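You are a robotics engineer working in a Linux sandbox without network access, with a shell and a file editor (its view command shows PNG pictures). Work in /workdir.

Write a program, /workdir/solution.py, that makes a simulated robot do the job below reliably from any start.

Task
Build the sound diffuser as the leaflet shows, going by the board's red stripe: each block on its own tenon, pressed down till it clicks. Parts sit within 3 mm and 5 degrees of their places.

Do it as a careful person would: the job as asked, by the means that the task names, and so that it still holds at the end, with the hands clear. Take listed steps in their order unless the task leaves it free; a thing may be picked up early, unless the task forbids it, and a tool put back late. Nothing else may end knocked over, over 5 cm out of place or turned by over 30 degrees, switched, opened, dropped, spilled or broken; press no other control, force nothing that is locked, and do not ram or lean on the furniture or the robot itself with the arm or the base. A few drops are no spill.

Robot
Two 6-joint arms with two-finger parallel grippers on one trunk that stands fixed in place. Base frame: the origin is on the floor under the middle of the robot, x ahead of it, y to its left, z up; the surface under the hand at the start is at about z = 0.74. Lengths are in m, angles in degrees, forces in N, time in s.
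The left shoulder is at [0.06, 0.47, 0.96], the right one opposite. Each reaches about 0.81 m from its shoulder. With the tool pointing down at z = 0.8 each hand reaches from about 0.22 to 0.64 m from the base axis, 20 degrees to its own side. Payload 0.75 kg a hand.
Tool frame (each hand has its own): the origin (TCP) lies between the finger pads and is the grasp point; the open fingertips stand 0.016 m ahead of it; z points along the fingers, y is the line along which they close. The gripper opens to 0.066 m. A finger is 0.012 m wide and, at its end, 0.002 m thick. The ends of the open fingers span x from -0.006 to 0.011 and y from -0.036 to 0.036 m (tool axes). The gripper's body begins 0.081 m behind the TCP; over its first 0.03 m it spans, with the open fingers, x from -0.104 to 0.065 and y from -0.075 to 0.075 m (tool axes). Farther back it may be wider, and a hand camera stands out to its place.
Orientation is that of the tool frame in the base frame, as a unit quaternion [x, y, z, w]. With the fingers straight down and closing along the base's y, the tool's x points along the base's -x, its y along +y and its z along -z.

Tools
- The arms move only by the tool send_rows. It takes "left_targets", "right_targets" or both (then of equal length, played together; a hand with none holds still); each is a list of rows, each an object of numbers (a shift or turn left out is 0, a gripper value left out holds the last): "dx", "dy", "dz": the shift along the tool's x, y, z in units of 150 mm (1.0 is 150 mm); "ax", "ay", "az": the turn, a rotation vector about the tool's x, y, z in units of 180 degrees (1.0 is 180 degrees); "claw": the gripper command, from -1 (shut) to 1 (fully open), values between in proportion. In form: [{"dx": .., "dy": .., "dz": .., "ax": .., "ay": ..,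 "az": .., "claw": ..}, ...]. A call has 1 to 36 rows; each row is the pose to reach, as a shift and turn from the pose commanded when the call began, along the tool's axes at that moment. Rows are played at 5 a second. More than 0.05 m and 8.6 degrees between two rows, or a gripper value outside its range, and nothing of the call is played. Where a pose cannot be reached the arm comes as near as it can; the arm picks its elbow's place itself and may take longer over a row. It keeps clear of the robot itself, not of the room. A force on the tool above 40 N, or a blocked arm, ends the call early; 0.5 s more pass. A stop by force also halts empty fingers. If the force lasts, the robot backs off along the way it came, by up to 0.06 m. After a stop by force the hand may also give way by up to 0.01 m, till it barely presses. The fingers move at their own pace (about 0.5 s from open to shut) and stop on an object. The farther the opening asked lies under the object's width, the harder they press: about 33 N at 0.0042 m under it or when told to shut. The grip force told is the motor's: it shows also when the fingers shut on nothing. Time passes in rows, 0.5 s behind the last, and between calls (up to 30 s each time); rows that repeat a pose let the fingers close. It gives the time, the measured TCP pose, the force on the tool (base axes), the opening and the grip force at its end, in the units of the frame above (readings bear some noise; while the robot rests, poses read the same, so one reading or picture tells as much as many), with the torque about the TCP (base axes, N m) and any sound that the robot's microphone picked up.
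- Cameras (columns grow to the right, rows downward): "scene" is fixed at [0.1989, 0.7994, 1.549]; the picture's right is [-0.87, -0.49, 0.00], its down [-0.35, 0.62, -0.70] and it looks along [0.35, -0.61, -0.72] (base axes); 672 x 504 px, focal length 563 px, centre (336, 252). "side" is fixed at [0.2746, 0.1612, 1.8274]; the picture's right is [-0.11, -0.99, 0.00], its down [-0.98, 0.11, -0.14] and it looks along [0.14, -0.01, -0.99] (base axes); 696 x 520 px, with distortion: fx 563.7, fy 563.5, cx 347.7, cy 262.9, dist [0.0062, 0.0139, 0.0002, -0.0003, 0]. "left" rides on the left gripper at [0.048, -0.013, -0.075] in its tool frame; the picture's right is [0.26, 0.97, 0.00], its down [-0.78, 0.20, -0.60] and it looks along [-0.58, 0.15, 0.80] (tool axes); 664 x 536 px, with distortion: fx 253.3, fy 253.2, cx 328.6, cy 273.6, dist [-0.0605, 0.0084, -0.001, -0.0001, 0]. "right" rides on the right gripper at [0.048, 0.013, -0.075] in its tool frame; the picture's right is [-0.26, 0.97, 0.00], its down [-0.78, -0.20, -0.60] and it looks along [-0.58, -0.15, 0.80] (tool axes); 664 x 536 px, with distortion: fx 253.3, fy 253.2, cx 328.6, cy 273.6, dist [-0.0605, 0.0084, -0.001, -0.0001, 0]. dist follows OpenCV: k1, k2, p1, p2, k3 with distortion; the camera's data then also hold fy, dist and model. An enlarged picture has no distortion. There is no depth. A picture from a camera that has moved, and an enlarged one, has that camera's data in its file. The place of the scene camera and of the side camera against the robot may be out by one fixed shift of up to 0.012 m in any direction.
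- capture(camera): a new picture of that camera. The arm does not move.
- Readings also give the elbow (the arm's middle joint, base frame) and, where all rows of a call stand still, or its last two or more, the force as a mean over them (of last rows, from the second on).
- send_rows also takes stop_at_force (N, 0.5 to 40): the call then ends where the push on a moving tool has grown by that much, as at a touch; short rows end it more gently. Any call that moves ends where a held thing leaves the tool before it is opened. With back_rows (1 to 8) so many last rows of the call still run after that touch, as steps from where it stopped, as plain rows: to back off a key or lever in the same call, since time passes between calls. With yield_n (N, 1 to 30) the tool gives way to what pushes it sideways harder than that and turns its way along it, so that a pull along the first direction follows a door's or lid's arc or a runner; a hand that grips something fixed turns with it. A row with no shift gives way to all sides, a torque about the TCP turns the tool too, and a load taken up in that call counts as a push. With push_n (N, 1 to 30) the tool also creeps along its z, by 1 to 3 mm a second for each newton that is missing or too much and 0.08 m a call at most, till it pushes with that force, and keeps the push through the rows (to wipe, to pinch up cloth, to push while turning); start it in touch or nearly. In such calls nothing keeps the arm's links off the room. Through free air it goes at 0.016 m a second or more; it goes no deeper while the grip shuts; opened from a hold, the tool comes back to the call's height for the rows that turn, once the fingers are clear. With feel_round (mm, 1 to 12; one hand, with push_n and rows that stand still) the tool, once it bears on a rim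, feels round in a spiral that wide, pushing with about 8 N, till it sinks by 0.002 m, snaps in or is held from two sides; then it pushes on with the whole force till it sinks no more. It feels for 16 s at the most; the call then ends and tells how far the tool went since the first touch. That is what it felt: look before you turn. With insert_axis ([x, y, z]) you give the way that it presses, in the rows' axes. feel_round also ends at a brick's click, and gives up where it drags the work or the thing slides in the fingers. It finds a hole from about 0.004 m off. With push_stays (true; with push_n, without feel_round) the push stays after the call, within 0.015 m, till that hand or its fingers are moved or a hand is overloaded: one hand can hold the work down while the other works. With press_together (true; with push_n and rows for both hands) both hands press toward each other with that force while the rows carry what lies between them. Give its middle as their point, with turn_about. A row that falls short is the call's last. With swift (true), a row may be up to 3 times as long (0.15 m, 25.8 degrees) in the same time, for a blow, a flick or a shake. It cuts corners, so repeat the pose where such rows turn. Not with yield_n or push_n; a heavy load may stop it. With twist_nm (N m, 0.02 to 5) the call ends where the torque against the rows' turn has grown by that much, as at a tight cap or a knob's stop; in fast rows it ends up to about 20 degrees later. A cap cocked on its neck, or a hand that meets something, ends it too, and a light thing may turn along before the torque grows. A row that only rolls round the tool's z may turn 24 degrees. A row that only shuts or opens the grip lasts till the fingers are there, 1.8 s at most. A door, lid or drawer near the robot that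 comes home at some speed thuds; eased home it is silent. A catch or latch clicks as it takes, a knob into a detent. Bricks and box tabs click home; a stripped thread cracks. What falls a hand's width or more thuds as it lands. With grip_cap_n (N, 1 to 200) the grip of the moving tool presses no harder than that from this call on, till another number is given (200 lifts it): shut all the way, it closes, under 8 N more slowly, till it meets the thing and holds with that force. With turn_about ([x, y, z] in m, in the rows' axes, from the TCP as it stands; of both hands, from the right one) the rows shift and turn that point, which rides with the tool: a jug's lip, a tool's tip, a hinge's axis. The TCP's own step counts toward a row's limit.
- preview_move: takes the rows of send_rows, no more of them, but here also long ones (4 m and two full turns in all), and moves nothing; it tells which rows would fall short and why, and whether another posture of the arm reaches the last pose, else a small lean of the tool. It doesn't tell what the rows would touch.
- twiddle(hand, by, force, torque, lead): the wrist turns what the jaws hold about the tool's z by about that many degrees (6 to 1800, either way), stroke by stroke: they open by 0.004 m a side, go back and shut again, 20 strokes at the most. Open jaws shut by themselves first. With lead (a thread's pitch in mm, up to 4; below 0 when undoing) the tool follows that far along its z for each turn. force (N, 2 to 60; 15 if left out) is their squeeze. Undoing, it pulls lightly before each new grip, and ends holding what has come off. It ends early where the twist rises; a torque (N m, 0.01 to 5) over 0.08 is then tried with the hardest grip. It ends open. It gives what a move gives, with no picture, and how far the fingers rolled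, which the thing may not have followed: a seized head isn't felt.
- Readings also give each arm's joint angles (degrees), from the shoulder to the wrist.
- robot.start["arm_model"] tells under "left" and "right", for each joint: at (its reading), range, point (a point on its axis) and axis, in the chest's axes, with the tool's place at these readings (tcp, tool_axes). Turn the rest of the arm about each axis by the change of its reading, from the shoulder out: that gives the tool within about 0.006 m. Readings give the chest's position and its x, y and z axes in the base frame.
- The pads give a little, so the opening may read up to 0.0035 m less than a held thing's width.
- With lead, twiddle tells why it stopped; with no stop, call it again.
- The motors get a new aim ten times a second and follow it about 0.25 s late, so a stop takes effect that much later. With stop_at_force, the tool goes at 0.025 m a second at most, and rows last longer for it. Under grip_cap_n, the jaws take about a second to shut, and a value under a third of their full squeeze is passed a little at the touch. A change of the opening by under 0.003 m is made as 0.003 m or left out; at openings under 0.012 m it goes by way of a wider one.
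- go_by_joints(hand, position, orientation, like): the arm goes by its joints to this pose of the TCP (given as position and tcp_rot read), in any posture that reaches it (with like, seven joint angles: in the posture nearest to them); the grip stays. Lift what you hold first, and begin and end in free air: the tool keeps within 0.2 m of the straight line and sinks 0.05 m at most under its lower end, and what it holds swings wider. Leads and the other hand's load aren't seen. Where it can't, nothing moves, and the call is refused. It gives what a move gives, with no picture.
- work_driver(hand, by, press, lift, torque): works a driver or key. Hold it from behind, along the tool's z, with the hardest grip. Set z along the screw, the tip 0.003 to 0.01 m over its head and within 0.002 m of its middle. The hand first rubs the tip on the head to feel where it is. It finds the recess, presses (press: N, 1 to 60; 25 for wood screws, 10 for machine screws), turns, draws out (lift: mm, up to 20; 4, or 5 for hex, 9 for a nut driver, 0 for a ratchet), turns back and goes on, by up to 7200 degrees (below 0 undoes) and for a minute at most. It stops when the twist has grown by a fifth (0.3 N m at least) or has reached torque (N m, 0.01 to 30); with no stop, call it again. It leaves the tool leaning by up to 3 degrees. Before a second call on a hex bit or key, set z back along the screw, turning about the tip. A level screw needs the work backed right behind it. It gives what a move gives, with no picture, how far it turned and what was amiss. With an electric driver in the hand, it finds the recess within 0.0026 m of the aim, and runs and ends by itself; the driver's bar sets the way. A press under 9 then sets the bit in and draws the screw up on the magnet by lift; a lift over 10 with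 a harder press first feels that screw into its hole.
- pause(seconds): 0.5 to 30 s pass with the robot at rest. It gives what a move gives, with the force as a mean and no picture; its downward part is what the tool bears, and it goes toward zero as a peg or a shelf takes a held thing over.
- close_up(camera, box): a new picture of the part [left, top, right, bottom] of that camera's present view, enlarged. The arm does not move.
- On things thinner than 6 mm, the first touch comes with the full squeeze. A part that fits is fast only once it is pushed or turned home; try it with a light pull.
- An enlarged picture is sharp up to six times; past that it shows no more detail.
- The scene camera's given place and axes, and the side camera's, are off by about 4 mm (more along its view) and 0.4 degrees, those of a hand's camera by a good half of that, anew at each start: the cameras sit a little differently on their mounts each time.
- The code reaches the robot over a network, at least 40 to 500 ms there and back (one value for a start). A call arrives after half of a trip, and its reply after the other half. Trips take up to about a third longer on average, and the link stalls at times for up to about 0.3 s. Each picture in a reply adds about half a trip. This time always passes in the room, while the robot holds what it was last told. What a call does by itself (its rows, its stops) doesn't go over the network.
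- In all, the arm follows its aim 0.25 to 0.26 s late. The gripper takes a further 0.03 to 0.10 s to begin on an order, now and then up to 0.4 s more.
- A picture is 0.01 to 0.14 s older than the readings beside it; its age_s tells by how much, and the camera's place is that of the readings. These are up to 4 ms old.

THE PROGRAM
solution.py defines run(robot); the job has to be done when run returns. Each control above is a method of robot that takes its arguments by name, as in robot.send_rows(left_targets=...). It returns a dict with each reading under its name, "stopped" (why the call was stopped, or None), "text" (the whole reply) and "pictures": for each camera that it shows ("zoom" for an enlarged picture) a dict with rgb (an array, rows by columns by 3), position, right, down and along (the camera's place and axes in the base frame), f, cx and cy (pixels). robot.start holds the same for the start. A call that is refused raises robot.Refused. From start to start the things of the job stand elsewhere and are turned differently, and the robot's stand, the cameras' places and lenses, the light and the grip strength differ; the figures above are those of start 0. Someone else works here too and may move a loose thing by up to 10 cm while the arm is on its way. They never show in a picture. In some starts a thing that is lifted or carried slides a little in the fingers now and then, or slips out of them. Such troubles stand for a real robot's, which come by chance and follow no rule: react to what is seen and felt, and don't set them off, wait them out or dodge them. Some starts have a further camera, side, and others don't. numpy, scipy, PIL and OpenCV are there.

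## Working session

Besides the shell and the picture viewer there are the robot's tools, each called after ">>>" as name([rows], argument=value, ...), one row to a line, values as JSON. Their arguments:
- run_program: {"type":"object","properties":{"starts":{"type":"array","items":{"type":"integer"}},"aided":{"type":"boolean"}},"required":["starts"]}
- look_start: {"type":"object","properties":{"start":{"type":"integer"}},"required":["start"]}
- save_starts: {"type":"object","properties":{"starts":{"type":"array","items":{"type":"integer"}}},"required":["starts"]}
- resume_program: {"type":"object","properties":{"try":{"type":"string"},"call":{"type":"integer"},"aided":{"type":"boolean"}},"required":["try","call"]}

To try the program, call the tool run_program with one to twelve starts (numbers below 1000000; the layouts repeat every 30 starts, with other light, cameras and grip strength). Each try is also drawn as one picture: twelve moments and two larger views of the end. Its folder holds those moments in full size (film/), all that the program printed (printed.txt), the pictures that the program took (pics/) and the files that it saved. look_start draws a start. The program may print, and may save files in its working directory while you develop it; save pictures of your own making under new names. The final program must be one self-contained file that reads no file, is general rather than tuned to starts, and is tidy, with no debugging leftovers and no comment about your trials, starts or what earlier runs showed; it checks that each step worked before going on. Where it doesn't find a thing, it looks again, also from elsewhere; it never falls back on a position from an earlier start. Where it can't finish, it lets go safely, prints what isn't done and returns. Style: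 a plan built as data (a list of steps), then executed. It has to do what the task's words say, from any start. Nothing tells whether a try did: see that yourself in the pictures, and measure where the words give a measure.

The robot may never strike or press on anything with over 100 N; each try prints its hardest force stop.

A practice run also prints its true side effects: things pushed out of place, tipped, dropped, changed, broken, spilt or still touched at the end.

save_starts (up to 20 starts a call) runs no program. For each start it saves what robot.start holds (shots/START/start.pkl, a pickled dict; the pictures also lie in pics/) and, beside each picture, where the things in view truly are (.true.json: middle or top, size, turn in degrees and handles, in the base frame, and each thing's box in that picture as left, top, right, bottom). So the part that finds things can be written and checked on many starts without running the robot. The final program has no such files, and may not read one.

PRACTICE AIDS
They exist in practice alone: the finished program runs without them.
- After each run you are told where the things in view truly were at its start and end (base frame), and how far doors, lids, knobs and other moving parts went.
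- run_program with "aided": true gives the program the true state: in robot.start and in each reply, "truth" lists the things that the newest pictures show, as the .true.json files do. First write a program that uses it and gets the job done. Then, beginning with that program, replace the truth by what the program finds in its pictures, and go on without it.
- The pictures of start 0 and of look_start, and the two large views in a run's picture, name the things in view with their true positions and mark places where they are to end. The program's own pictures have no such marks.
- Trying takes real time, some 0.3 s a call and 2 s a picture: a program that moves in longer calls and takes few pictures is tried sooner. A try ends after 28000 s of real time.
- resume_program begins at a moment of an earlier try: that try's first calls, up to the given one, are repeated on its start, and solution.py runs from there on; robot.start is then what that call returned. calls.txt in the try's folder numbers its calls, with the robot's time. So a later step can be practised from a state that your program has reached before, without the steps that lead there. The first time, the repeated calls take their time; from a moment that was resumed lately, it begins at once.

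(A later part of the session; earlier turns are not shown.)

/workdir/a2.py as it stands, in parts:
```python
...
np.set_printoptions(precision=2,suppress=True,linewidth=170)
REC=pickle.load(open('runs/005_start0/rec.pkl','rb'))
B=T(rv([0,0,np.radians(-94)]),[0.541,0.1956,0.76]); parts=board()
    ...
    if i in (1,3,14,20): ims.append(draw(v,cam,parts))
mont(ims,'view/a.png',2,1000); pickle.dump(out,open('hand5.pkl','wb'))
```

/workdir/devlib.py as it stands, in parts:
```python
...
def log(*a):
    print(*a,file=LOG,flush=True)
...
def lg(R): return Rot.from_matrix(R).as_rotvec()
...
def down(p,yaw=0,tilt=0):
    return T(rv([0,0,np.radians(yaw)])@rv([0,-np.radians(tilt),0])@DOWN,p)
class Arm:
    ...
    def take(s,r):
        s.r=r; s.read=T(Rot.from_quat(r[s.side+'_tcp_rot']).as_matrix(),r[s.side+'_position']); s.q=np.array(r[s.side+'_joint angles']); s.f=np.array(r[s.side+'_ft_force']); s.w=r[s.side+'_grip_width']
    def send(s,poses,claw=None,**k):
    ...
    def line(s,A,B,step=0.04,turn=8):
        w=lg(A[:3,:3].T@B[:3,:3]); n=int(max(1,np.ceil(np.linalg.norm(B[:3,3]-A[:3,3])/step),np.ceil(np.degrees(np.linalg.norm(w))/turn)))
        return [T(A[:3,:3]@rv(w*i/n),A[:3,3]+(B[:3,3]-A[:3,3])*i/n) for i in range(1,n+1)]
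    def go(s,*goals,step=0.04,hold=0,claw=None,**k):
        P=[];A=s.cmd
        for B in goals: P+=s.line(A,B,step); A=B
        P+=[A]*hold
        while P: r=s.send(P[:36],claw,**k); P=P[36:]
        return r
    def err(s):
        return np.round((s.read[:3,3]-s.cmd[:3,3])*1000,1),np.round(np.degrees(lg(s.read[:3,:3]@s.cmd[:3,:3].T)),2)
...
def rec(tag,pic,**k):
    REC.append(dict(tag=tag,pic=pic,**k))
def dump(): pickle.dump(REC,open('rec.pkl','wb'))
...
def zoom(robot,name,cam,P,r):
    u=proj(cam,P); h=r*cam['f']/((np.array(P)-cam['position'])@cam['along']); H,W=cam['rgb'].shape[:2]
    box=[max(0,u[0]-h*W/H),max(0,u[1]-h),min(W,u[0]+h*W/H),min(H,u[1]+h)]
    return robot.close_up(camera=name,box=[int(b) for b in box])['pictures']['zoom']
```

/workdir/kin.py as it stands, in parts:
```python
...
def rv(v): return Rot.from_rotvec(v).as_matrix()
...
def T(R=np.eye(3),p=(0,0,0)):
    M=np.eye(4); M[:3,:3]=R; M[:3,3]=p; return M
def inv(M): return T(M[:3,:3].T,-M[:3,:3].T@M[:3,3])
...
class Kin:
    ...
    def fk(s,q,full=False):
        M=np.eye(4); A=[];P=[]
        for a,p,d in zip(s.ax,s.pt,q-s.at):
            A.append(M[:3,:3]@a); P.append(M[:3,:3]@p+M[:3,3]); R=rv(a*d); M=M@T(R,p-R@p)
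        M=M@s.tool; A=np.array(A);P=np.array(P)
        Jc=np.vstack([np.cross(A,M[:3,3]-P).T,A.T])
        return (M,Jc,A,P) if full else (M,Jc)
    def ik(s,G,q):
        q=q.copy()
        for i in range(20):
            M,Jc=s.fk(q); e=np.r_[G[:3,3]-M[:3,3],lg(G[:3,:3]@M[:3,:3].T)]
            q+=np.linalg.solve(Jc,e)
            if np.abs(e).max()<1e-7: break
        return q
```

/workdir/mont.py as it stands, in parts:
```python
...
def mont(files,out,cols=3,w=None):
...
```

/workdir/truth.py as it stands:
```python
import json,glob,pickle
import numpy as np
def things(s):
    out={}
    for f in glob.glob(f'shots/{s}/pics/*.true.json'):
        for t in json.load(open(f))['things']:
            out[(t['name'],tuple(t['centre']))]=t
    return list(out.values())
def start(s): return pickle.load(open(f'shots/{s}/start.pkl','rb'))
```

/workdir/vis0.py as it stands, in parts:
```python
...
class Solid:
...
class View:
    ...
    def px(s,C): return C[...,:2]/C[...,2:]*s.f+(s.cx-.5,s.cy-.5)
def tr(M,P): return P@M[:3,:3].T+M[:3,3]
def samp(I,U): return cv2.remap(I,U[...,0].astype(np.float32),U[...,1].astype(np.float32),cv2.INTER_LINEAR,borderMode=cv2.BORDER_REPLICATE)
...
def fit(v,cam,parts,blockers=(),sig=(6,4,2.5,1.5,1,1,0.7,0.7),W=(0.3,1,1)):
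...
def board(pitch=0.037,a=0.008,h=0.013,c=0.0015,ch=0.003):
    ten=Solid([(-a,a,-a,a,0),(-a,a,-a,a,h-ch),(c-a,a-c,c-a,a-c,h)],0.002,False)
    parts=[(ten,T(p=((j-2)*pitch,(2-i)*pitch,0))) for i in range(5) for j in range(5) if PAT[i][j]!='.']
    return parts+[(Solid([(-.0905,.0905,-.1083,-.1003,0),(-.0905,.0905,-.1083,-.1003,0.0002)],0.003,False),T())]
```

```bash
cd /workdir; sed -n '/^J=/,$p' kin.py >> devlib.py; cat >> devlib.py <<'E'
np.set_printoptions(precision=2,suppress=True,linewidth=170)
class CArm(Arm):
    def __init__(s,robot,side,dq=np.zeros(6)):
        super().__init__(robot,side); s.K=Kin(robot.start,side); s.dq=np.radians(dq)
    def qr(s): return s.K.ik(s.read,np.radians(s.q)[J])
    def true(s): return s.K.fk(s.qr()+s.dq)[0]
    def toread(s,G):
        q=s.qr()
        for P in s.line(s.true(),G,0.1,30): q=s.K.ik(P,q)
        return s.K.fk(q-s.dq)[0]
    def got(s,G,**k): return s.go(s.toread(G),**k)
    def show(s,tag):
        q=s.qr(); qc=s.K.ik(s.cmd,q); Jc=s.K.fk(q)[1]; tau=Jc.T@np.r_[s.f,s.r[s.side+'_wrist_torque']]
        log(tag,'t%.1f'%s.r['clock'],(s.true()[:3,3]*1000).round(1),s.err()[0],'dq',np.degrees(q-qc),'F',s.f,'tau',tau.round(1),'w',s.w,s.r[s.side+'_finger_force'],[k+str(v) for k,v in s.r.items() if 'ound' in k or 'micro' in k])
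E
cat > exp.py <<'E'
def run(robot):
    L=CArm(robot,'left',[-0.33,0.11,-0.16,1.99,-0.37,1.48])
    P=np.array([0.36,0.2,0.86])
    L.got(down(P),claw=-1); L.show('arrive')
    for i in range(2): L.take(robot.pause(seconds=1)); L.show('pause')
    P[2]=0.80; L.got(down(P)); L.show('down')
    for i in range(2): L.take(robot.pause(seconds=1)); L.show('pause')
    for d in ([0,1,0],[0,1,0],[0,1,0],[0,-1,0],[0,-1,0],[0,-1,0],[0,-1,0],[1,0,0],[1,0,0],[1,0,0],[-1,0,0],[-1,0,0],[-1,0,0],[-1,0,0],[0,0,-2],[0,0,-2],[0,0,5],[0,0,5],[0,0,5],[0,0,5],[0,0,5],[0,0,5],[0,0,-10],[0,0,-10],[0,0,-10],[0,0,-10],[0,0,-10],[0,0,-10],[0,0,-5],[0,0,-5],[0,0,-5],[0,0,-5],[0,0,-5],[0,0,-5],[0,0,-5],[0,0,-5],[0,0,-5]):
        P+=np.array(d)/1000; L.got(down(P)); L.show(str(d))
        if L.f[2]>28 or L.r['stopped']: break
    L.got(down([0.36,0.2,0.86]),claw=0); L.show('up')
    B=T(rv([0,0,np.radians(-94.1)]),[0.541,0.1935,0.76]); p=(B@[0,-0.074,0,1])[:3]
    L.got(down(p+[0,0,0.07],-4)); L.got(down(p+[0,0,0.03],-4)); L.show('over')
    L.got(down(p+[0,0,0.015],-4)); L.show('at'); robot.capture(camera='left')
    L.send([L.cmd],claw=-1); L.show('grip')
    for i in range(4):
        L.got(down(p+[-0.035*(i+1),0,0.017],-4),step=0.01); L.show('drag')
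    robot.capture(camera='left')
    L.send([L.cmd],claw=0); L.got(down(p+[-0.14,0,0.1],-4)); L.show('up');robot.capture(camera='left')
E
cat devlib.py exp.py > solution.py
```

```text
(no output)
```

>>> run_program(starts=[0])

```text
start 0: the program ran to its end; ended at 50 s after 54 calls; force stops 0; side effects: none; picture: runs/006_start0/film.png
truly, at the start (base frame, m): diffuser board middle [0.535, 0.196, 0.756], turned -94.0 degrees; low block middle [0.462, 0.524, 0.756], turned -88.0 degrees; low block middle [0.47, -0.023, 0.756], turned -90.0 degrees; low block middle [0.465, 0.449, 0.756], turned -88.0 degrees; low block middle [0.353, -0.107, 0.752], turned -79.0 degrees; low block middle [0.468, 0.378, 0.756], turned -88.0 degrees; short block middle [0.455, -0.182, 0.761], turned 48.0 degrees; short block middle [0.529, 0.525, 0.768], turned -88.0 degrees; short block middle [0.537, -0.025, 0.768], turned -90.0 degrees; short block middle [0.532, 0.454, 0.768], turned -88.0 degrees; medium block middle [0.537, -0.094, 0.78], turned -90.0 degrees; medium block middle [0.535, 0.382, 0.78], turned -88.0 degrees; medium block middle [0.537, -0.167, 0.78], turned -90.0 degrees; medium block middle [0.596, 0.528, 0.78], turned -88.0 degrees; medium block middle [0.604, -0.025, 0.78], turned -90.0 degrees; tall block middle [0.599, 0.458, 0.792], turned -88.0 degrees
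truly, at the end (base frame, m): diffuser board middle [0.401, 0.197, 0.756], turned -94.0 degrees; low block middle [0.462, 0.524, 0.756], turned -88.0 degrees; low block middle [0.47, -0.023, 0.756], turned -90.0 degrees; low block middle [0.465, 0.449, 0.756], turned -88.0 degrees; low block middle [0.353, -0.107, 0.752], turned -79.0 degrees; low block middle [0.468, 0.378, 0.756], turned -88.0 degrees; short block middle [0.455, -0.182, 0.761], turned 48.0 degrees; short block middle [0.529, 0.525, 0.768], turned -88.0 degrees; short block middle [0.537, -0.025, 0.768], turned -90.0 degrees; short block middle [0.532, 0.454, 0.768], turned -88.0 degrees; medium block middle [0.537, -0.094, 0.78], turned -90.0 degrees; medium block middle [0.535, 0.382, 0.78], turned -88.0 degrees; medium block middle [0.537, -0.167, 0.78], turned -90.0 degrees; medium block middle [0.596, 0.528, 0.78], turned -88.0 degrees; medium block middle [0.604, -0.025, 0.78], turned -90.0 degrees; tall block middle [0.599, 0.458, 0.792], turned -88.0 degrees
```

```bash
cd /workdir; d=$(ls -d runs/* | tail -1); echo $d; cat $d/log.txt | tr -s ' '
```

```text
runs/006_start0
arrive t1.8 [362.8 197.2 868.2] [ 2.8 -2.8 8.1] dq [-0.05 -0.71 -0.71 0.2 0.5 0.08] F [ 0.7 -2.1 4.6] tau [ 0.3 -1.8 -1.7 0.3 -0.2 0.1] w 0.0 23.2 []
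pause t3.4 [363. 197.8 866.5] [ 3. -2.2 6.4] dq [-0.14 -0.58 -0.53 0.2 0.19 0. ] F [ 0.3 -1.8 5.5] tau [ 0.4 -2.1 -1.6 0.3 -0. 0.1] w 0.0 23.0 []
pause t5.0 [362.9 198.1 866.1] [ 2.9 -1.9 6. ] dq [-0.15 -0.5 -0.58 0.19 0.32 -0.01] F [-0.5 -0.6 5.1] tau [ 0.2 -1.8 -1.1 0.2 0.2 0.1] w 0.0 23.1 []
down t6.0 [362.9 197.2 809.8] [ 2.9 -2.7 9.8] dq [-0.01 -1.08 -0.56 0.07 0.8 -0.02] F [ 2.4 -1.4 5.3] tau [-0.3 -2.3 -2. -0. -0.3 0. ] w 0.0 22.9 []
pause t7.5 [362.6 197.1 808.9] [ 2.6 -2.8 8.9] dq [-0.01 -0.95 -0.57 0.17 0.77 -0.08] F [ 2.5 -0.5 5.4] tau [-0.6 -2.2 -1.8 -0.2 -0.1 0. ] w 0.0 23.2 []
pause t9.1 [362.3 197.2 808.6] [ 2.3 -2.7 8.6] dq [ 0.05 -0.92 -0.55 0.05 0.79 0.06] F [0.8 0.1 5.2] tau [-0.3 -1.9 -1.1 -0. 0.1 0.1] w 0.0 23.5 []
[0, 1, 0] t9.9 [362.3 197.3 808.4] [ 2.4 -3.6 8.4] dq [ 0.15 -0.81 -0.7 0.05 0.83 0.16] F [ 0.2 -0.2 5.8] tau [-0.1 -2.1 -1.1 0.1 0.3 0.1] w 0.0 23.5 []
[0, 1, 0] t10.7 [362. 198.2 807.3] [ 2.1 -3.8 7.3] dq [ 0.19 -0.76 -0.5 0.05 0.43 0.21] F [ 1.5 -1.9 5.7] tau [ 0.2 -2.4 -1.9 0. -0.2 -0. ] w 0.0 23.5 []
[0, 1, 0] t11.5 [362.5 199.7 806. ] [ 2.5 -3.3 6. ] dq [ 0.1 -0.61 -0.44 0.05 0.21 0.02] F [ 2.5 -2.1 4.3] tau [-0. -2. -2. -0.1 -0.4 -0. ] w 0.0 23.1 []
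[0, -1, 0] t12.3 [362.4 199.8 805.9] [ 2.4 -2.2 5.9] dq [-0.01 -0.71 -0.24 0.05 0.1 -0.09] F [-3.3 1.6 4.4] tau [ 0.4 -1.2 0.4 0.1 0.7 -0.1] w 0.0 22.6 []
[0, -1, 0] t13.1 [362.3 199.8 805.2] [ 2.3 -1.2 5.2] dq [-0.14 -0.68 -0.11 0.15 0.03 -0.29] F [-5.6 4.2 3.7] tau [ 0.3 -0.4 2. 0. 1.4 -0.1] w 0.0 23.4 []
[0, -1, 0] t13.9 [362. 200.2 804.2] [1.9 0.2 4.2] dq [-0.25 -0.63 0.07 0.13 -0.03 -0.39] F [-6.1 6.4 4.7] tau [-0.2 -0.6 2.5 -0.2 1.7 -0.1] w 0.0 23.2 []
[0, -1, 0] t14.8 [361.1 199. 803.7] [ 1. -0. 3.7] dq [-0.18 -0.6 0.14 0.23 -0.04 -0.39] F [-6.7 7.1 2.5] tau [-0.2 0.5 3.4 -0.3 1.9 -0.1] w 0.0 22.7 []
[1, 0, 0] t15.6 [361.3 198.7 803.9] [ 0.2 -0.3 3.9] dq [-0.04 -0.72 0.31 0.13 -0.18 -0.18] F [-8.9 9. 3.1] tau [-0.3 0.4 4.1 -0.2 2.2 -0.1] w 0.0 23.5 []
[1, 0, 0] t16.4 [361.8 198.2 804.2] [-0.3 -0.8 4.2] dq [ 0.06 -0.77 0.32 0.13 -0.14 -0.08] F [-10.5 8.2 2.1] tau [ 0.4 0.9 4.6 0.1 2.4 -0.1] w 0.0 23.5 []
[1, 0, 0] t17.2 [362.9 198.4 804.1] [-0.2 -0.6 4.1] dq [ 0.03 -0.76 0.34 0.14 -0.17 -0.12] F [-9.9 8.3 2.8] tau [ 0.2 0.6 4.3 0. 2.3 -0. ] w 0.0 23.3 []
[-1, 0, 0] t17.9 [363. 198.3 804.2] [ 0.9 -0.7 4.2] dq [-0.06 -0.65 0.11 0.14 -0.05 -0.21] F [-5. 6.1 1.1] tau [-0.5 0.5 2.6 -0.3 1.3 -0. ] w 0.0 23.2 []
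[-1, 0, 0] t18.7 [363.1 198.3 804.1] [ 2. -0.7 4.1] dq [-0.17 -0.53 -0.1 0.14 0.03 -0.32] F [-2.4 2.7 2.8] tau [-0.2 -0.6 0.8 -0.1 0.7 -0. ] w 0.0 23.4 []
[-1, 0, 0] t19.5 [362.7 198.1 804. ] [ 2.6 -0.9 4. ] dq [-0.24 -0.39 -0.32 0.24 0.2 -0.46] F [ 4.4 -3.3 3.3] tau [-0.1 -2. -2.7 -0.2 -0.9 -0.1] w 0.0 22.7 []
[-1, 0, 0] t20.3 [362.1 197.9 803.8] [ 3.1 -1.1 3.8] dq [-0.22 -0.26 -0.51 0.12 0.34 -0.36] F [ 3.9 -3.4 3.2] tau [ 0.1 -1.8 -2.5 -0.1 -0.7 -0.1] w 0.0 23.9 []
[0, 0, -2] t21.1 [361.9 197.4 803.1] [ 2.8 -1.6 5.1] dq [-0.11 -0.53 -0.35 0.02 0.21 -0.18] F [ 3.8 -1.1 4.2] tau [-0.6 -2. -2.1 -0.4 -0.4 -0.1] w 0.0 22.8 []
[0, 0, -2] t21.9 [362.2 197.1 802.6] [ 3.2 -1.9 6.6] dq [-0.11 -0.75 -0.34 0.03 0.26 -0.18] F [0.6 0.6 5.3] tau [-0.3 -1.8 -0.9 -0.2 0.3 -0.1] w 0.0 22.9 []
[0, 0, 5] t22.7 [361.2 198. 802.4] [ 2.1 -1. 1.4] dq [-0.14 -0.07 -0.24 0.11 -0.12 -0.27] F [-2. 2.1 0.7] tau [ 0. -0.1 0.7 -0.1 0.3 -0.1] w 0.0 22.8 []
[0, 0, 5] t23.5 [359.2 199.7 802.2] [ 0.2 0.7 -3.8] dq [-0.16 0.59 -0.08 0.17 -0.2 -0.33] F [ 2.3 -1.9 -2.9] tau [ 0. 0.4 -0.9 -0.1 -0.9 -0.1] w 0.0 23.2 []
[0, 0, 5] t24.3 [357.3 201.2 802.2] [-1.7 2.2 -8.7] dq [-0.08 1.23 0.02 0.01 -0.22 -0.16] F [ 3.1 -2.8 -6.9] tau [ 0.1 1.8 -0.5 -0.1 -1.2 -0.1] w 0.0 22.8 []
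[0, 0, 5] t25.1 [355.9 202.5 806. ] [-3.1 3.5 -9.9] dq [-0.11 1.3 0.22 0.11 -0.08 -0.28] F [ 1.6 -1.2 -8.2] tau [ 0. 2.7 0.7 -0.1 -0.7 -0.1] w 0.0 22.8 []
[0, 0, 5] t25.9 [355.7 202.6 809.9] [ -3.3 3.6 -11.1] dq [-0.14 1.44 0.27 0.22 -0.18 -0.4 ] F [-1. 0.7 -8.7] tau [ 0.1 3.3 2.1 0. -0.1 -0. ] w 0.0 22.7 []
[0, 0, 5] t26.7 [356.2 202.1 815.3] [ -2.8 3.1 -10.7] dq [-0.12 1.51 0.04 0.14 0.05 -0.23] F [-0.7 0.5 -8.1] tau [ 0.1 3. 1.8 -0.1 -0.2 -0. ] w 0.0 23.1 []
[0, 0, -10] t27.5 [359.4 199.4 815.6] [ 0.4 0.4 -0.4] dq [-0.12 0.25 -0.33 0.12 0.47 -0.2 ] F [ 2.3 -0.9 -0.5] tau [-0.3 0.1 -0.5 -0.2 -0.2 -0. ] w 0.0 22.8 []
[0, 0, -10] t28.2 [362.8 196.5 813.4] [ 3.8 -2.5 7.4] dq [-0.13 -0.78 -0.49 0.1 0.27 -0.29] F [ 1.6 -1.8 5. ] tau [ 0.2 -2.1 -1.8 -0.1 -0.2 -0. ] w 0.0 23.1 []
[0, 0, -10] t29.0 [362.8 196.1 803.2] [ 3.8 -2.9 7.2] dq [-0.15 -0.66 -0.65 0.26 0.49 -0.37] F [ 1.9 -1. 5.2] tau [-0.2 -2.2 -1.7 -0.2 -0.1 -0.1] w 0.0 22.5 []
[0, 0, -10] t29.9 [363. 196. 793.6] [ 3.9 -3. 7.6] dq [-0.14 -0.72 -0.67 0.22 0.56 -0.3 ] F [ 1.8 -2.3 5.4] tau [ 0.2 -2.4 -2.1 0. -0.3 -0. ] w 0.0 22.6 []
[0, 0, -10] t30.6 [362.5 196.3 783.5] [ 3.5 -2.7 7.4] dq [-0.11 -0.8 -0.49 0.17 0.47 -0.21] F [ 2. -1.9 5. ] tau [ 0. -2.2 -1.9 -0. -0.3 -0. ] w 0.0 23.2 []
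[0, 0, -10] t31.4 [362.4 196.7 772.3] [ 3.4 -2.3 6.2] dq [-0.11 -0.64 -0.49 0.1 0.47 -0.01] F [-0.8 1.4 4.2] tau [-0.2 -1.1 0.1 -0. 0.6 -0. ] w 0.0 23.5 []
[0, 0, -5] t32.2 [362.5 196.3 767.5] [ 3.6 -2.7 6.5] dq [-0.05 -0.69 -0.48 -0.04 0.43 0.17] F [-0.3 0.9 4.4] tau [-0.2 -1.3 -0.2 -0. 0.5 0. ] w 0.0 22.8 []
[0, 0, -5] t33.0 [361.5 196.2 761.8] [ 2.5 -2.8 5.8] dq [ 0.05 -0.58 -0.51 0.04 0.59 0.23] F [-2.3 2.1 6.1] tau [-0.1 -1.6 0.4 0. 0.9 0. ] w 0.0 23.8 []
[0, 0, -5] t33.8 [361.7 195.3 757.9] [ 2.7 -3.7 6.9] dq [ 0.11 -0.79 -0.39 0.03 0.37 0.31] F [ 2.1 -0.5 5.3] tau [-0.5 -2.2 -1.6 -0.1 -0.1 0. ] w 0.0 23.1 []
[0, 0, -5] t34.6 [361.5 195.8 754.9] [ 2.6 -3.2 8.9] dq [ 0.1 -1.07 -0.4 0.01 0.82 0.32] F [-3.6 2.8 14. ] tau [ 0. -4.3 -0.3 0.2 1.4 0.1] w 0.0 22.6 []
[0, 0, -5] t35.4 [361.7 195.8 754.9] [ 2.8 -3.2 13.9] dq [ 0.11 -1.83 -0.31 -0.11 1.4 0.43] F [-7.1 6.1 26. ] tau [ 0. -7.9 -0.3 0.1 2.6 0. ] w 0.0 22.6 []
[0, 0, -5] t36.2 [362. 195.8 754.8] [ 3.1 -3.1 18.8] dq [ 0.05 -2.57 -0.21 0.01 1.96 0.28] F [-10.7 9.5 35.9] tau [ -0. -10.7 0. 0.2 3.8 0. ] w 0.0 23.0 []
up t37.6 [356.4 201.3 847.7] [ -3.6 1.3 -12.3] dq [ 0.01 1.45 0.49 0.47 -0.65 -0.53] F [-0.3 -0.8 -7.7] tau [ 0.2 2.8 1.5 0.3 -0.3 0.1] w 0.0329 0.0 []
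over t39.6 [471.6 197.8 796.9] [ 4.4 -1. 6.9] dq [-0.23 -0.26 -1.06 0.12 0.92 -0.2 ] F [-0.8 0.1 3.7] tau [ 0.1 -1.4 -0.4 0.1 0.4 0.1] w 0.0329 0.1 []
at t40.4 [472.2 197.5 782.1] [ 5. -1.3 7.1] dq [-0.28 -0.34 -0.96 0.24 0.68 -0.38] F [ 2.2 -1.4 4.9] tau [ 0. -2.6 -1.9 -0.1 -0.2 -0. ] w 0.0329 0.0 []
grip t41.5 [472.1 197.5 781.5] [ 4.9 -1.3 6.5] dq [-0.31 -0.33 -0.86 0.36 0.5 -0.47] F [ 5.3 -3.4 7.7] tau [ 0. -4.5 -3.8 -0.2 -0.9 -0.1] w 0.0157 32.8 []
drag t42.9 [443.7 200.7 780.5] [11.4 1.8 3.5] dq [-1.01 0.21 -1.27 -0.02 -0.12 -0.37] F [20.7 -8. 2.9] tau [-2.5 -4.9 -8.6 -0.8 -3.9 0.1] w 0.0157 33.2 []
drag t44.3 [408.4 200.8 779.7] [11.1 1.9 2.7] dq [-1.01 0.21 -1.11 -0.32 -0.13 -0.07] F [19.8 -8.4 1.9] tau [-2.4 -4.2 -8.4 -0.9 -3.8 0.1] w 0.0157 32.8 []
drag t45.7 [372.7 199.7 779.2] [10.4 0.9 2.1] dq [-1.03 0.21 -1. -0.14 -0.21 -0.57] F [17.4 -8. 0.3] tau [-2.2 -3.1 -7.3 -0.8 -3.3 0.1] w 0.0157 33.1 []
drag t47.1 [336.6 199.3 778.6] [9.4 0.5 1.6] dq [-0.98 0.28 -1. -0.21 0.06 -0.63] F [17.3 -7.6 0.1] tau [-2.6 -2.9 -7.1 -1. -3.1 0.1] w 0.0157 32.8 []
up t49.4 [325.4 203.1 849.8] [ -1.8 4.3 -10.1] dq [-0.34 1.14 0.62 0.18 -0.54 -0.45] F [ 0.4 0.7 -7. ] tau [-0.3 2.4 1.5 -0. -0.2 0. ] w 0.0329 0.1 []
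```

```bash
cd /workdir
cat > a4.py <<'E'
from truth import *; from vis0 import *; from mont import mont
ims=[]
for s in range(30):
    d=start(s); v=View(d['pictures']['scene'])
    rt=[t for t in things(s) if t['name']=='medium block']; y0=np.mean([t['centre'][1] for t in rt])
    # plane leaning back from the table
    o=np.array([0.70,y0+0.26,0.74]); ex=np.array([0,-1.,0]); ey=np.array([0.6,0,0.8])
    X,Y=np.meshgrid(np.arange(0,0.5,0.0015),np.arange(0.3,-0.06,-0.0015))
    P=o+X[...,None]*ex+Y[...,None]*ey
    im=samp(v.rgb,v.px(tr(inv(v.pose),P)))[...,::-1].copy(); cv2.putText(im,str(s),(5,20),0,.7,(0,255,255),2); ims.append(im)
mont(ims,'view/a.png',6)
E
python3 a4.py
```

```text
(no output)
```

View /workdir/view/a.png

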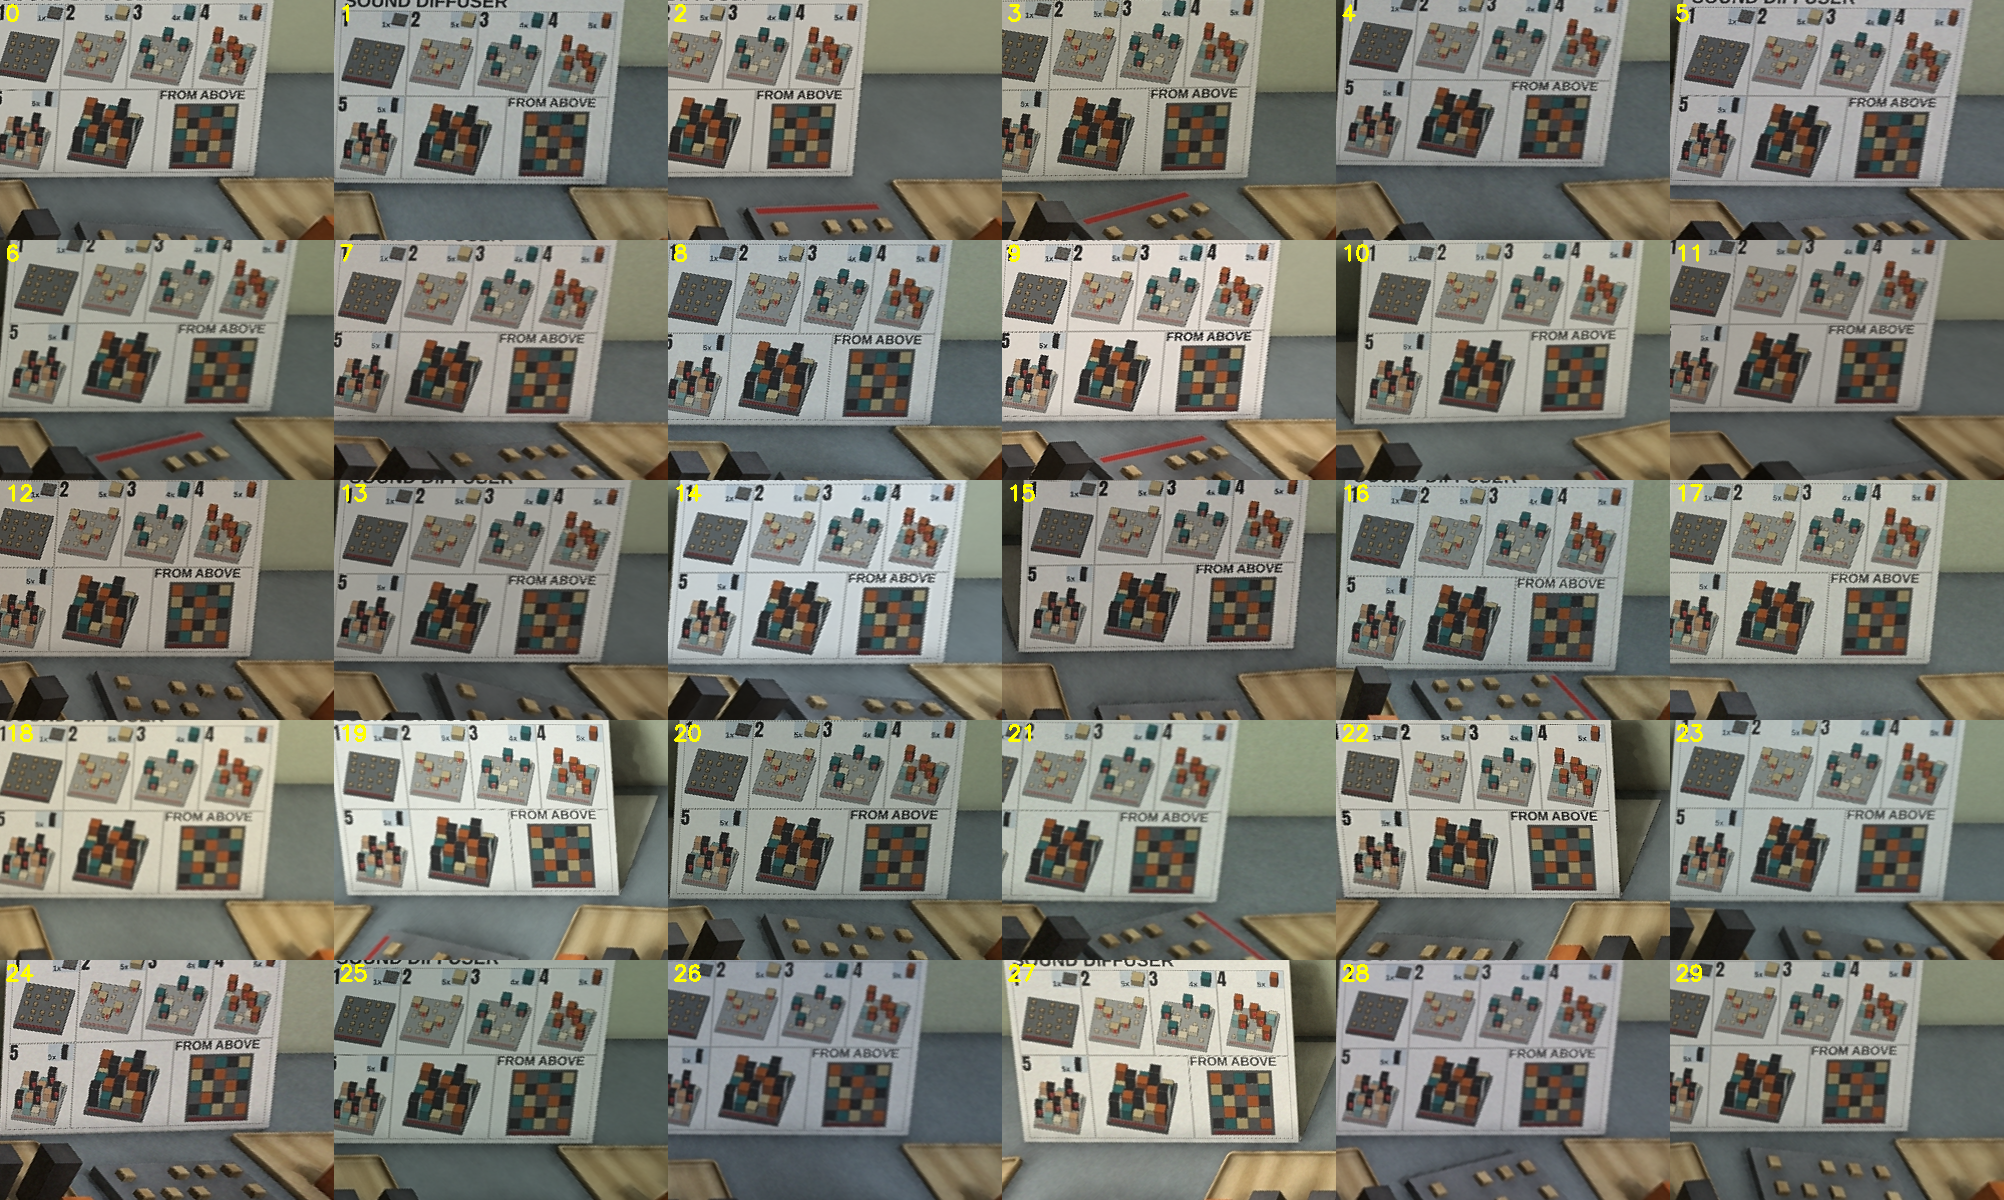

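```bash
cd /workdir; cat > a5.py <<'E'
from truth import *; from vis0 import *; from mont import mont
REC=pickle.load(open('runs/005_start0/rec.pkl','rb')); K=Kin(start(0),'left'); dq=np.radians([-0.33,0.11,-0.16,1.99,-0.37,1.48])
G=[r for r in REC if r['tag']=='grip']; ims=[]
for i,ax in ((4,1),(6,0),(7,0)):
    r=G[i]; v=View(r['pic']); q=K.ik(r['read'],np.radians([46,27,72,-21,118,-31 if ax else -121])); M=K.fk(q+dq)[0]
    k=0.00022 if i!=7 else 0.0005; n=700
    A,Z=np.meshgrid((np.arange(n)-n/2)*k,(np.arange(n)-n)*k+0.03)
    P=np.zeros(A.shape+(3,)); P[...,ax]=A; P[...,2]=Z
    im=samp(v.rgb,v.px(tr(inv(v.pose)@M,P)))[...,::-1]; im=(255*(im/255.)**0.6).astype(np.uint8).copy()
    for a in np.arange(-0.2,0.2,0.01 if i!=7 else 0.02):
        x=int(a/k+n/2); y=int((a-0.03)/k+n)
        cv2.line(im,(x,0),(x,n),(0,200,0) if abs(a)>1e-6 else (0,0,255),1); cv2.line(im,(0,y),(n,y),(0,200,0) if abs(a)>1e-6 else (0,0,255),1)
        cv2.putText(im,'%d'%round(a*1000),(x+1,12),0,.35,(0,255,255)); cv2.putText(im,'%d'%round(a*1000),(1,y-2),0,.35,(0,255,255))
    ims.append(im)
mont(ims,'view/a.png',3)
E
python3 a5.py
```

```text
(no output)
```

View /workdir/view/a.png

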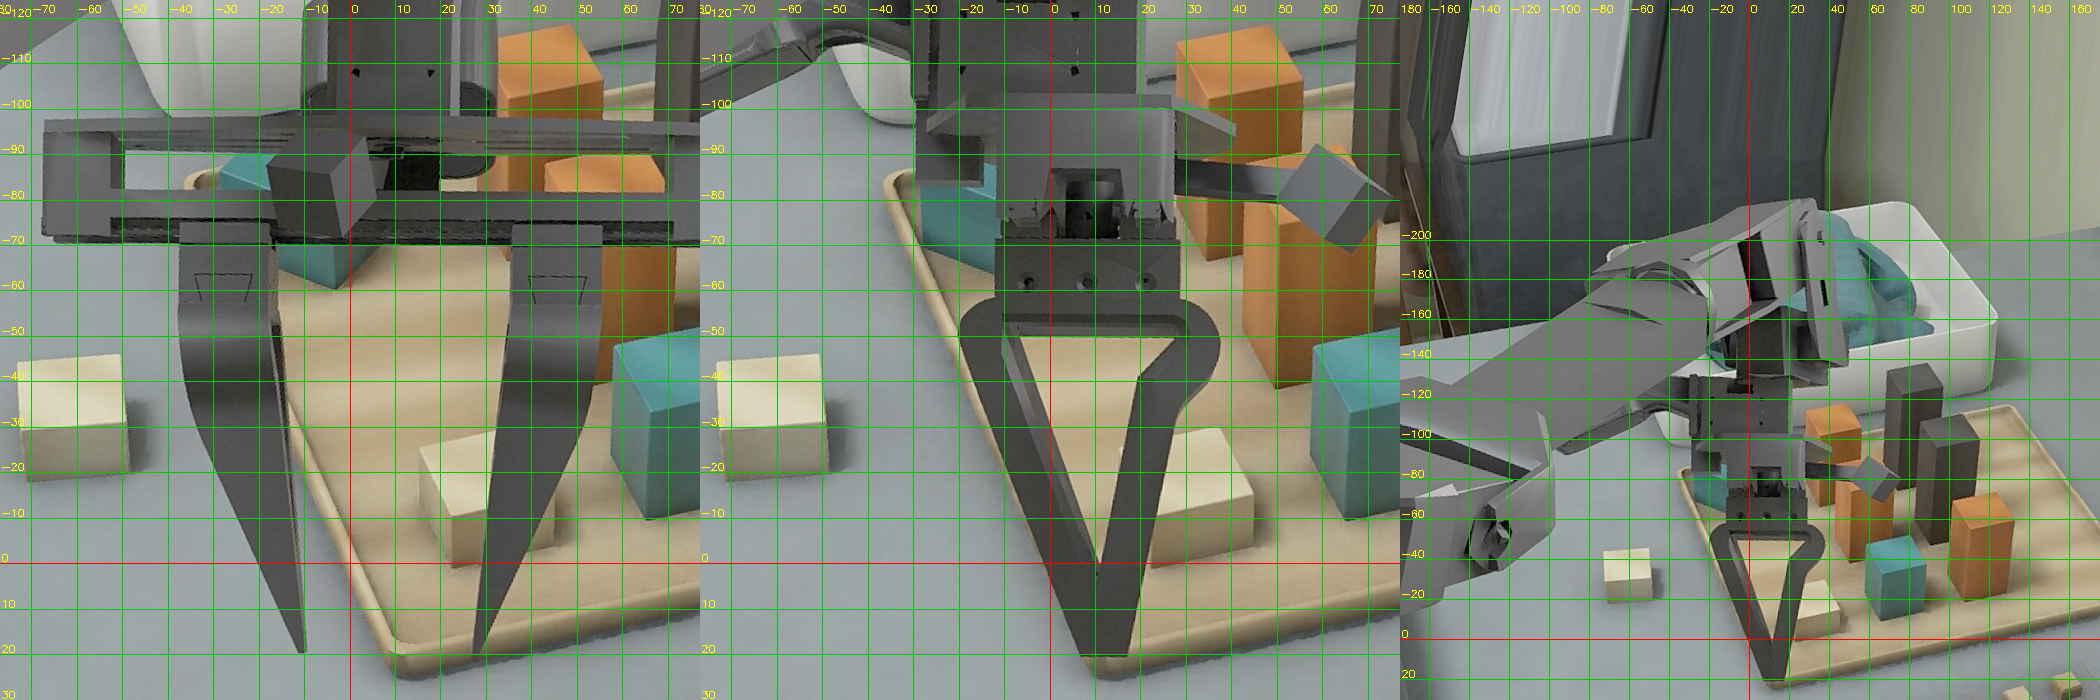

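```bash
cd /workdir
cat >> devlib.py <<'E'
LO=np.radians([-0.2,-0.7,-0.55,-0.1,-0.2,-0.4]); HI=np.radians([0.2,1.45,0.3,0.4,0.5,0.2])
class FArm(CArm):
    def sync(s,G):
        G=s.toread(G); r=s.robot.go_by_joints(hand=s.side,position=[float(x) for x in G[:3,3]],orientation=[float(x) for x in Rot.from_matrix(G[:3,:3]).as_quat()],like=[float(x) for x in s.q]); s.take(r); s.cmd=G; s.show('sync')
    def fine(s,G,step=0.01,hold=0,press=0,**k):
        q=s.qr(); P=[]
        for A in s.line(s.true(),G,step,6):
            q2=s.K.ik(A,q+s.dq)-s.dq; d=q2-q
            e=(LO+HI)/2-(HI-LO)/2*np.clip(d/np.radians(0.08),-1,1); P.append(s.K.fk(q2-e)[0]); q=q2
        s.qdes=q; s.e=e
        r=s.send(P+[P[-1]]*hold,**k)
        M=s.true(); log('   fine err',(M[:3,3]-G[:3,3])*1000,np.degrees(lg(M[:3,:3]@G[:3,:3].T)),'q',np.degrees(s.qr()-q),'d',np.degrees(d))
        return r
E
sed -n '/^class Solid/,$p' vis0.py > vpart.py
cat > exp.py <<'E'
def run(robot):
    L=FArm(robot,'left',[-0.33,0.11,-0.16,1.99,-0.37,1.48])
    mount=T(Rot.from_matrix(np.array([[255.42,-775.78,-576.99],[966.83,205.17,152.13],[0.36,-596.71,802.46]])/1000).as_matrix(),[0.04766,-0.01258,-0.07481])@T(rv(np.radians([.15,.23,.14])),[.00154,0,-.00168])
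    B=T(rv([0,0,np.radians(-94.1)]),[0.407,0.1945,0.76]); parts=board(); placed=[]
    def blk(h): return Solid([(-.0175,.0175,-.0175,.0175,0),(-.0175,.0175,-.0175,.0175,h)],0.002)
    def fingers(w):
        return [(Solid([(x0,x1,*sorted((g*(w/2+y0),g*(w/2+y1))),z) for x0,x1,y0,y1,z in ((-.03,.03,.006,.031,-.076),(-.03,.03,.005,.031,-.04),(-.003,.011,-.001,.004,.017))],0.01),L.true()) for g in(-1,1)]
    def look(tag,extra=()):
        pic=robot.capture(camera='left')['pictures']['left']; rec(tag,pic,read=L.read,q=L.q,w=L.w,true=L.true()); dump(); return View(pic)
    L.sync(down([0.38,0.2,0.9],-4))
    v=look('board'); cam,*q=fit(v,inv(B)@L.true()@mount,parts); B2=L.true()@mount@inv(cam); log('board',q,B2[:3,3]*1000,np.degrees(lg(B2[:3,:3])))
    B=T(rv([0,0,lg(B2[:3,:3])[2]]),[*B2[:2,3],0.76])
    for p,h,cell,off in (([0.468,0.378,0.744],0.024,(3,3),(0,0)),([0.465,0.449,0.744],0.024,(2,1),(0,0.002)),([0.462,0.524,0.744],0.024,(1,0),(0.0035,0)),([0.532,0.454,0.744],0.048,(2,0),(0,0)),([0.535,0.382,0.744],0.072,(3,1),(0,0.001)),([0.599,0.458,0.744],0.096,(1,1),(0,0))):
        log('==',p,h,cell,off)
        p=np.array(p)+[0,-0.001,h]
        L.got(down([*L.true()[:2,3],0.93],-4)); L.got(down([*p[:2],0.93],2),claw=0.7); L.fine(down(p+[0,0,0.05],2),step=0.03); look('over')
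        L.fine(down(p+[0,0,-0.001],2),step=0.015); look('at')
        L.send([L.cmd],claw=-1); L.show('grip'); G=L.true()
        inh=inv(G)@T(rv([0,0,np.radians(2)]),p-[0,0,h])
        L.go(T(p=[0,0,0.93-p[2]])@L.cmd)
        goal=B@T(rv([0,0,np.pi/2]),[(cell[1]-2)*0.037,(2-cell[0])*0.037,0]); up=lambda z:T(p=[off[0],off[1],z])
        top=max([0.013]+[x for x in placed])
        L.got(down([*goal[:2,3],0.93],-4)); L.fine(up(top+0.012)@goal@inv(inh),step=0.03)
        for it in range(2):
            v=look('hover'); C=L.true()@mount
            c2,*q=fit(v,inv(inh)@mount,[(blk(h),T())],[(a,inv(L.true()@inh)@b) for a,b in fingers(0.035)],sig=(8,6,4,3,2,1.5,1,1,.7),W=(1,1,1)); new=mount@inv(c2); log('inhand',np.array(q),new[:3,3]*1000,np.degrees(lg(new[:3,:3]@inh[:3,:3].T))); inh=new
            cam,*q=fit(v,inv(B)@C,parts,[(a,inv(B)@b) for a,b in fingers(0.035)+[(blk(h),L.true()@inh)]]); B2=C@inv(cam); log('board',np.array(q),B2[:3,3]*1000,np.degrees(lg(B2[:3,:3]@B[:3,:3].T)))
            goal=B2@T(rv([0,0,np.pi/2]),[(cell[1]-2)*0.037,(2-cell[0])*0.037,0]); X=inv(goal)@L.true()@inh; log('block in cell',X[:3,3]*1000,np.degrees(lg(X[:3,:3])))
            L.fine(up(top+0.008-0.004*it)@goal@inv(inh))
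        L.fine(up(0.004)@goal@inv(inh),step=0.005); L.show('in'); look('in')
        for k in range(7):
            r=L.send([T(p=[0,0,-0.003])@L.cmd]); L.show('press'); X=inv(goal)@L.true()@inh; log('   ',X[:3,3]*1000,np.degrees(lg(X[:3,:3])))
            new=[l for l in r['text'].split('\n') if not l.startswith(('left','right','chest','clock'))]
            if new: log(new,[k for k in r if not k.startswith(('left','right'))]); break
            if L.f[2]>30: break
        look('pressed')
        L.send([L.read],claw=0.4); L.go(T(p=[0,0,0.05])@L.cmd); look('after')
        parts=[(a,M) for a,M in parts if np.linalg.norm(M[:2,3]-[(cell[1]-2)*0.037,(2-cell[0])*0.037])>0.001]+[(blk(h),T(p=[(cell[1]-2)*0.037,(2-cell[0])*0.037,0]))]; placed.append(h)
E
cat devlib.py vpart.py exp.py > solution.py
```

```text
(no output)
```

>>> resume_program(try="006_start0", call=53)

```text
start 0: the program ran to its end; ended at 167 s after 131 calls; force stops 1, the hardest at 40 N; side effects: none; picture: runs/007_start0/film.png
truly, at the start (base frame, m): diffuser board middle [0.535, 0.196, 0.756], turned -94.0 degrees; low block middle [0.462, 0.524, 0.756], turned -88.0 degrees; low block middle [0.47, -0.023, 0.756], turned -90.0 degrees; low block middle [0.465, 0.449, 0.756], turned -88.0 degrees; low block middle [0.353, -0.107, 0.752], turned -79.0 degrees; low block middle [0.468, 0.378, 0.756], turned -88.0 degrees; short block middle [0.455, -0.182, 0.761], turned 48.0 degrees; short block middle [0.529, 0.525, 0.768], turned -88.0 degrees; short block middle [0.537, -0.025, 0.768], turned -90.0 degrees; short block middle [0.532, 0.454, 0.768], turned -88.0 degrees; medium block middle [0.537, -0.094, 0.78], turned -90.0 degrees; medium block middle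 [0.535, 0.382, 0.78], turned -88.0 degrees; medium block middle [0.537, -0.167, 0.78], turned -90.0 degrees; medium block middle [0.596, 0.528, 0.78], turned -88.0 degrees; medium block middle [0.604, -0.025, 0.78], turned -90.0 degrees; tall block middle [0.599, 0.458, 0.792], turned -88.0 degrees
truly, at the end (base frame, m): diffuser board middle [0.401, 0.197, 0.756], turned -94.0 degrees; low block middle [0.456, 0.268, 0.78], turned -91.0 degrees; low block middle [0.47, -0.023, 0.756], turned -90.0 degrees; low block middle [0.409, 0.234, 0.774], turned -94.0 degrees; low block middle [0.353, -0.107, 0.752], turned -79.0 degrees; low block middle [0.367, 0.163, 0.775], turned -94.0 degrees; short block middle [0.455, -0.182, 0.761], turned 48.0 degrees; short block middle [0.53, 0.529, 0.768], turned -88.0 degrees; short block middle [0.537, -0.025, 0.768], turned -90.0 degrees; short block middle [0.37, 0.328, 0.757], turned -166.0 degrees; medium block middle [0.537, -0.094, 0.78], turned -90.0 degrees; medium block middle [0.372, 0.237, 0.799], turned -94.0 degrees; medium block middle [0.537, -0.167, 0.78], turned -90.0 degrees; medium block middle [0.597, 0.53, 0.78], turned -88.0 degrees; medium block middle [0.604, -0.025, 0.78], turned -90.0 degrees; tall block middle [0.446, 0.231, 0.811], turned -94.0 degrees
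```

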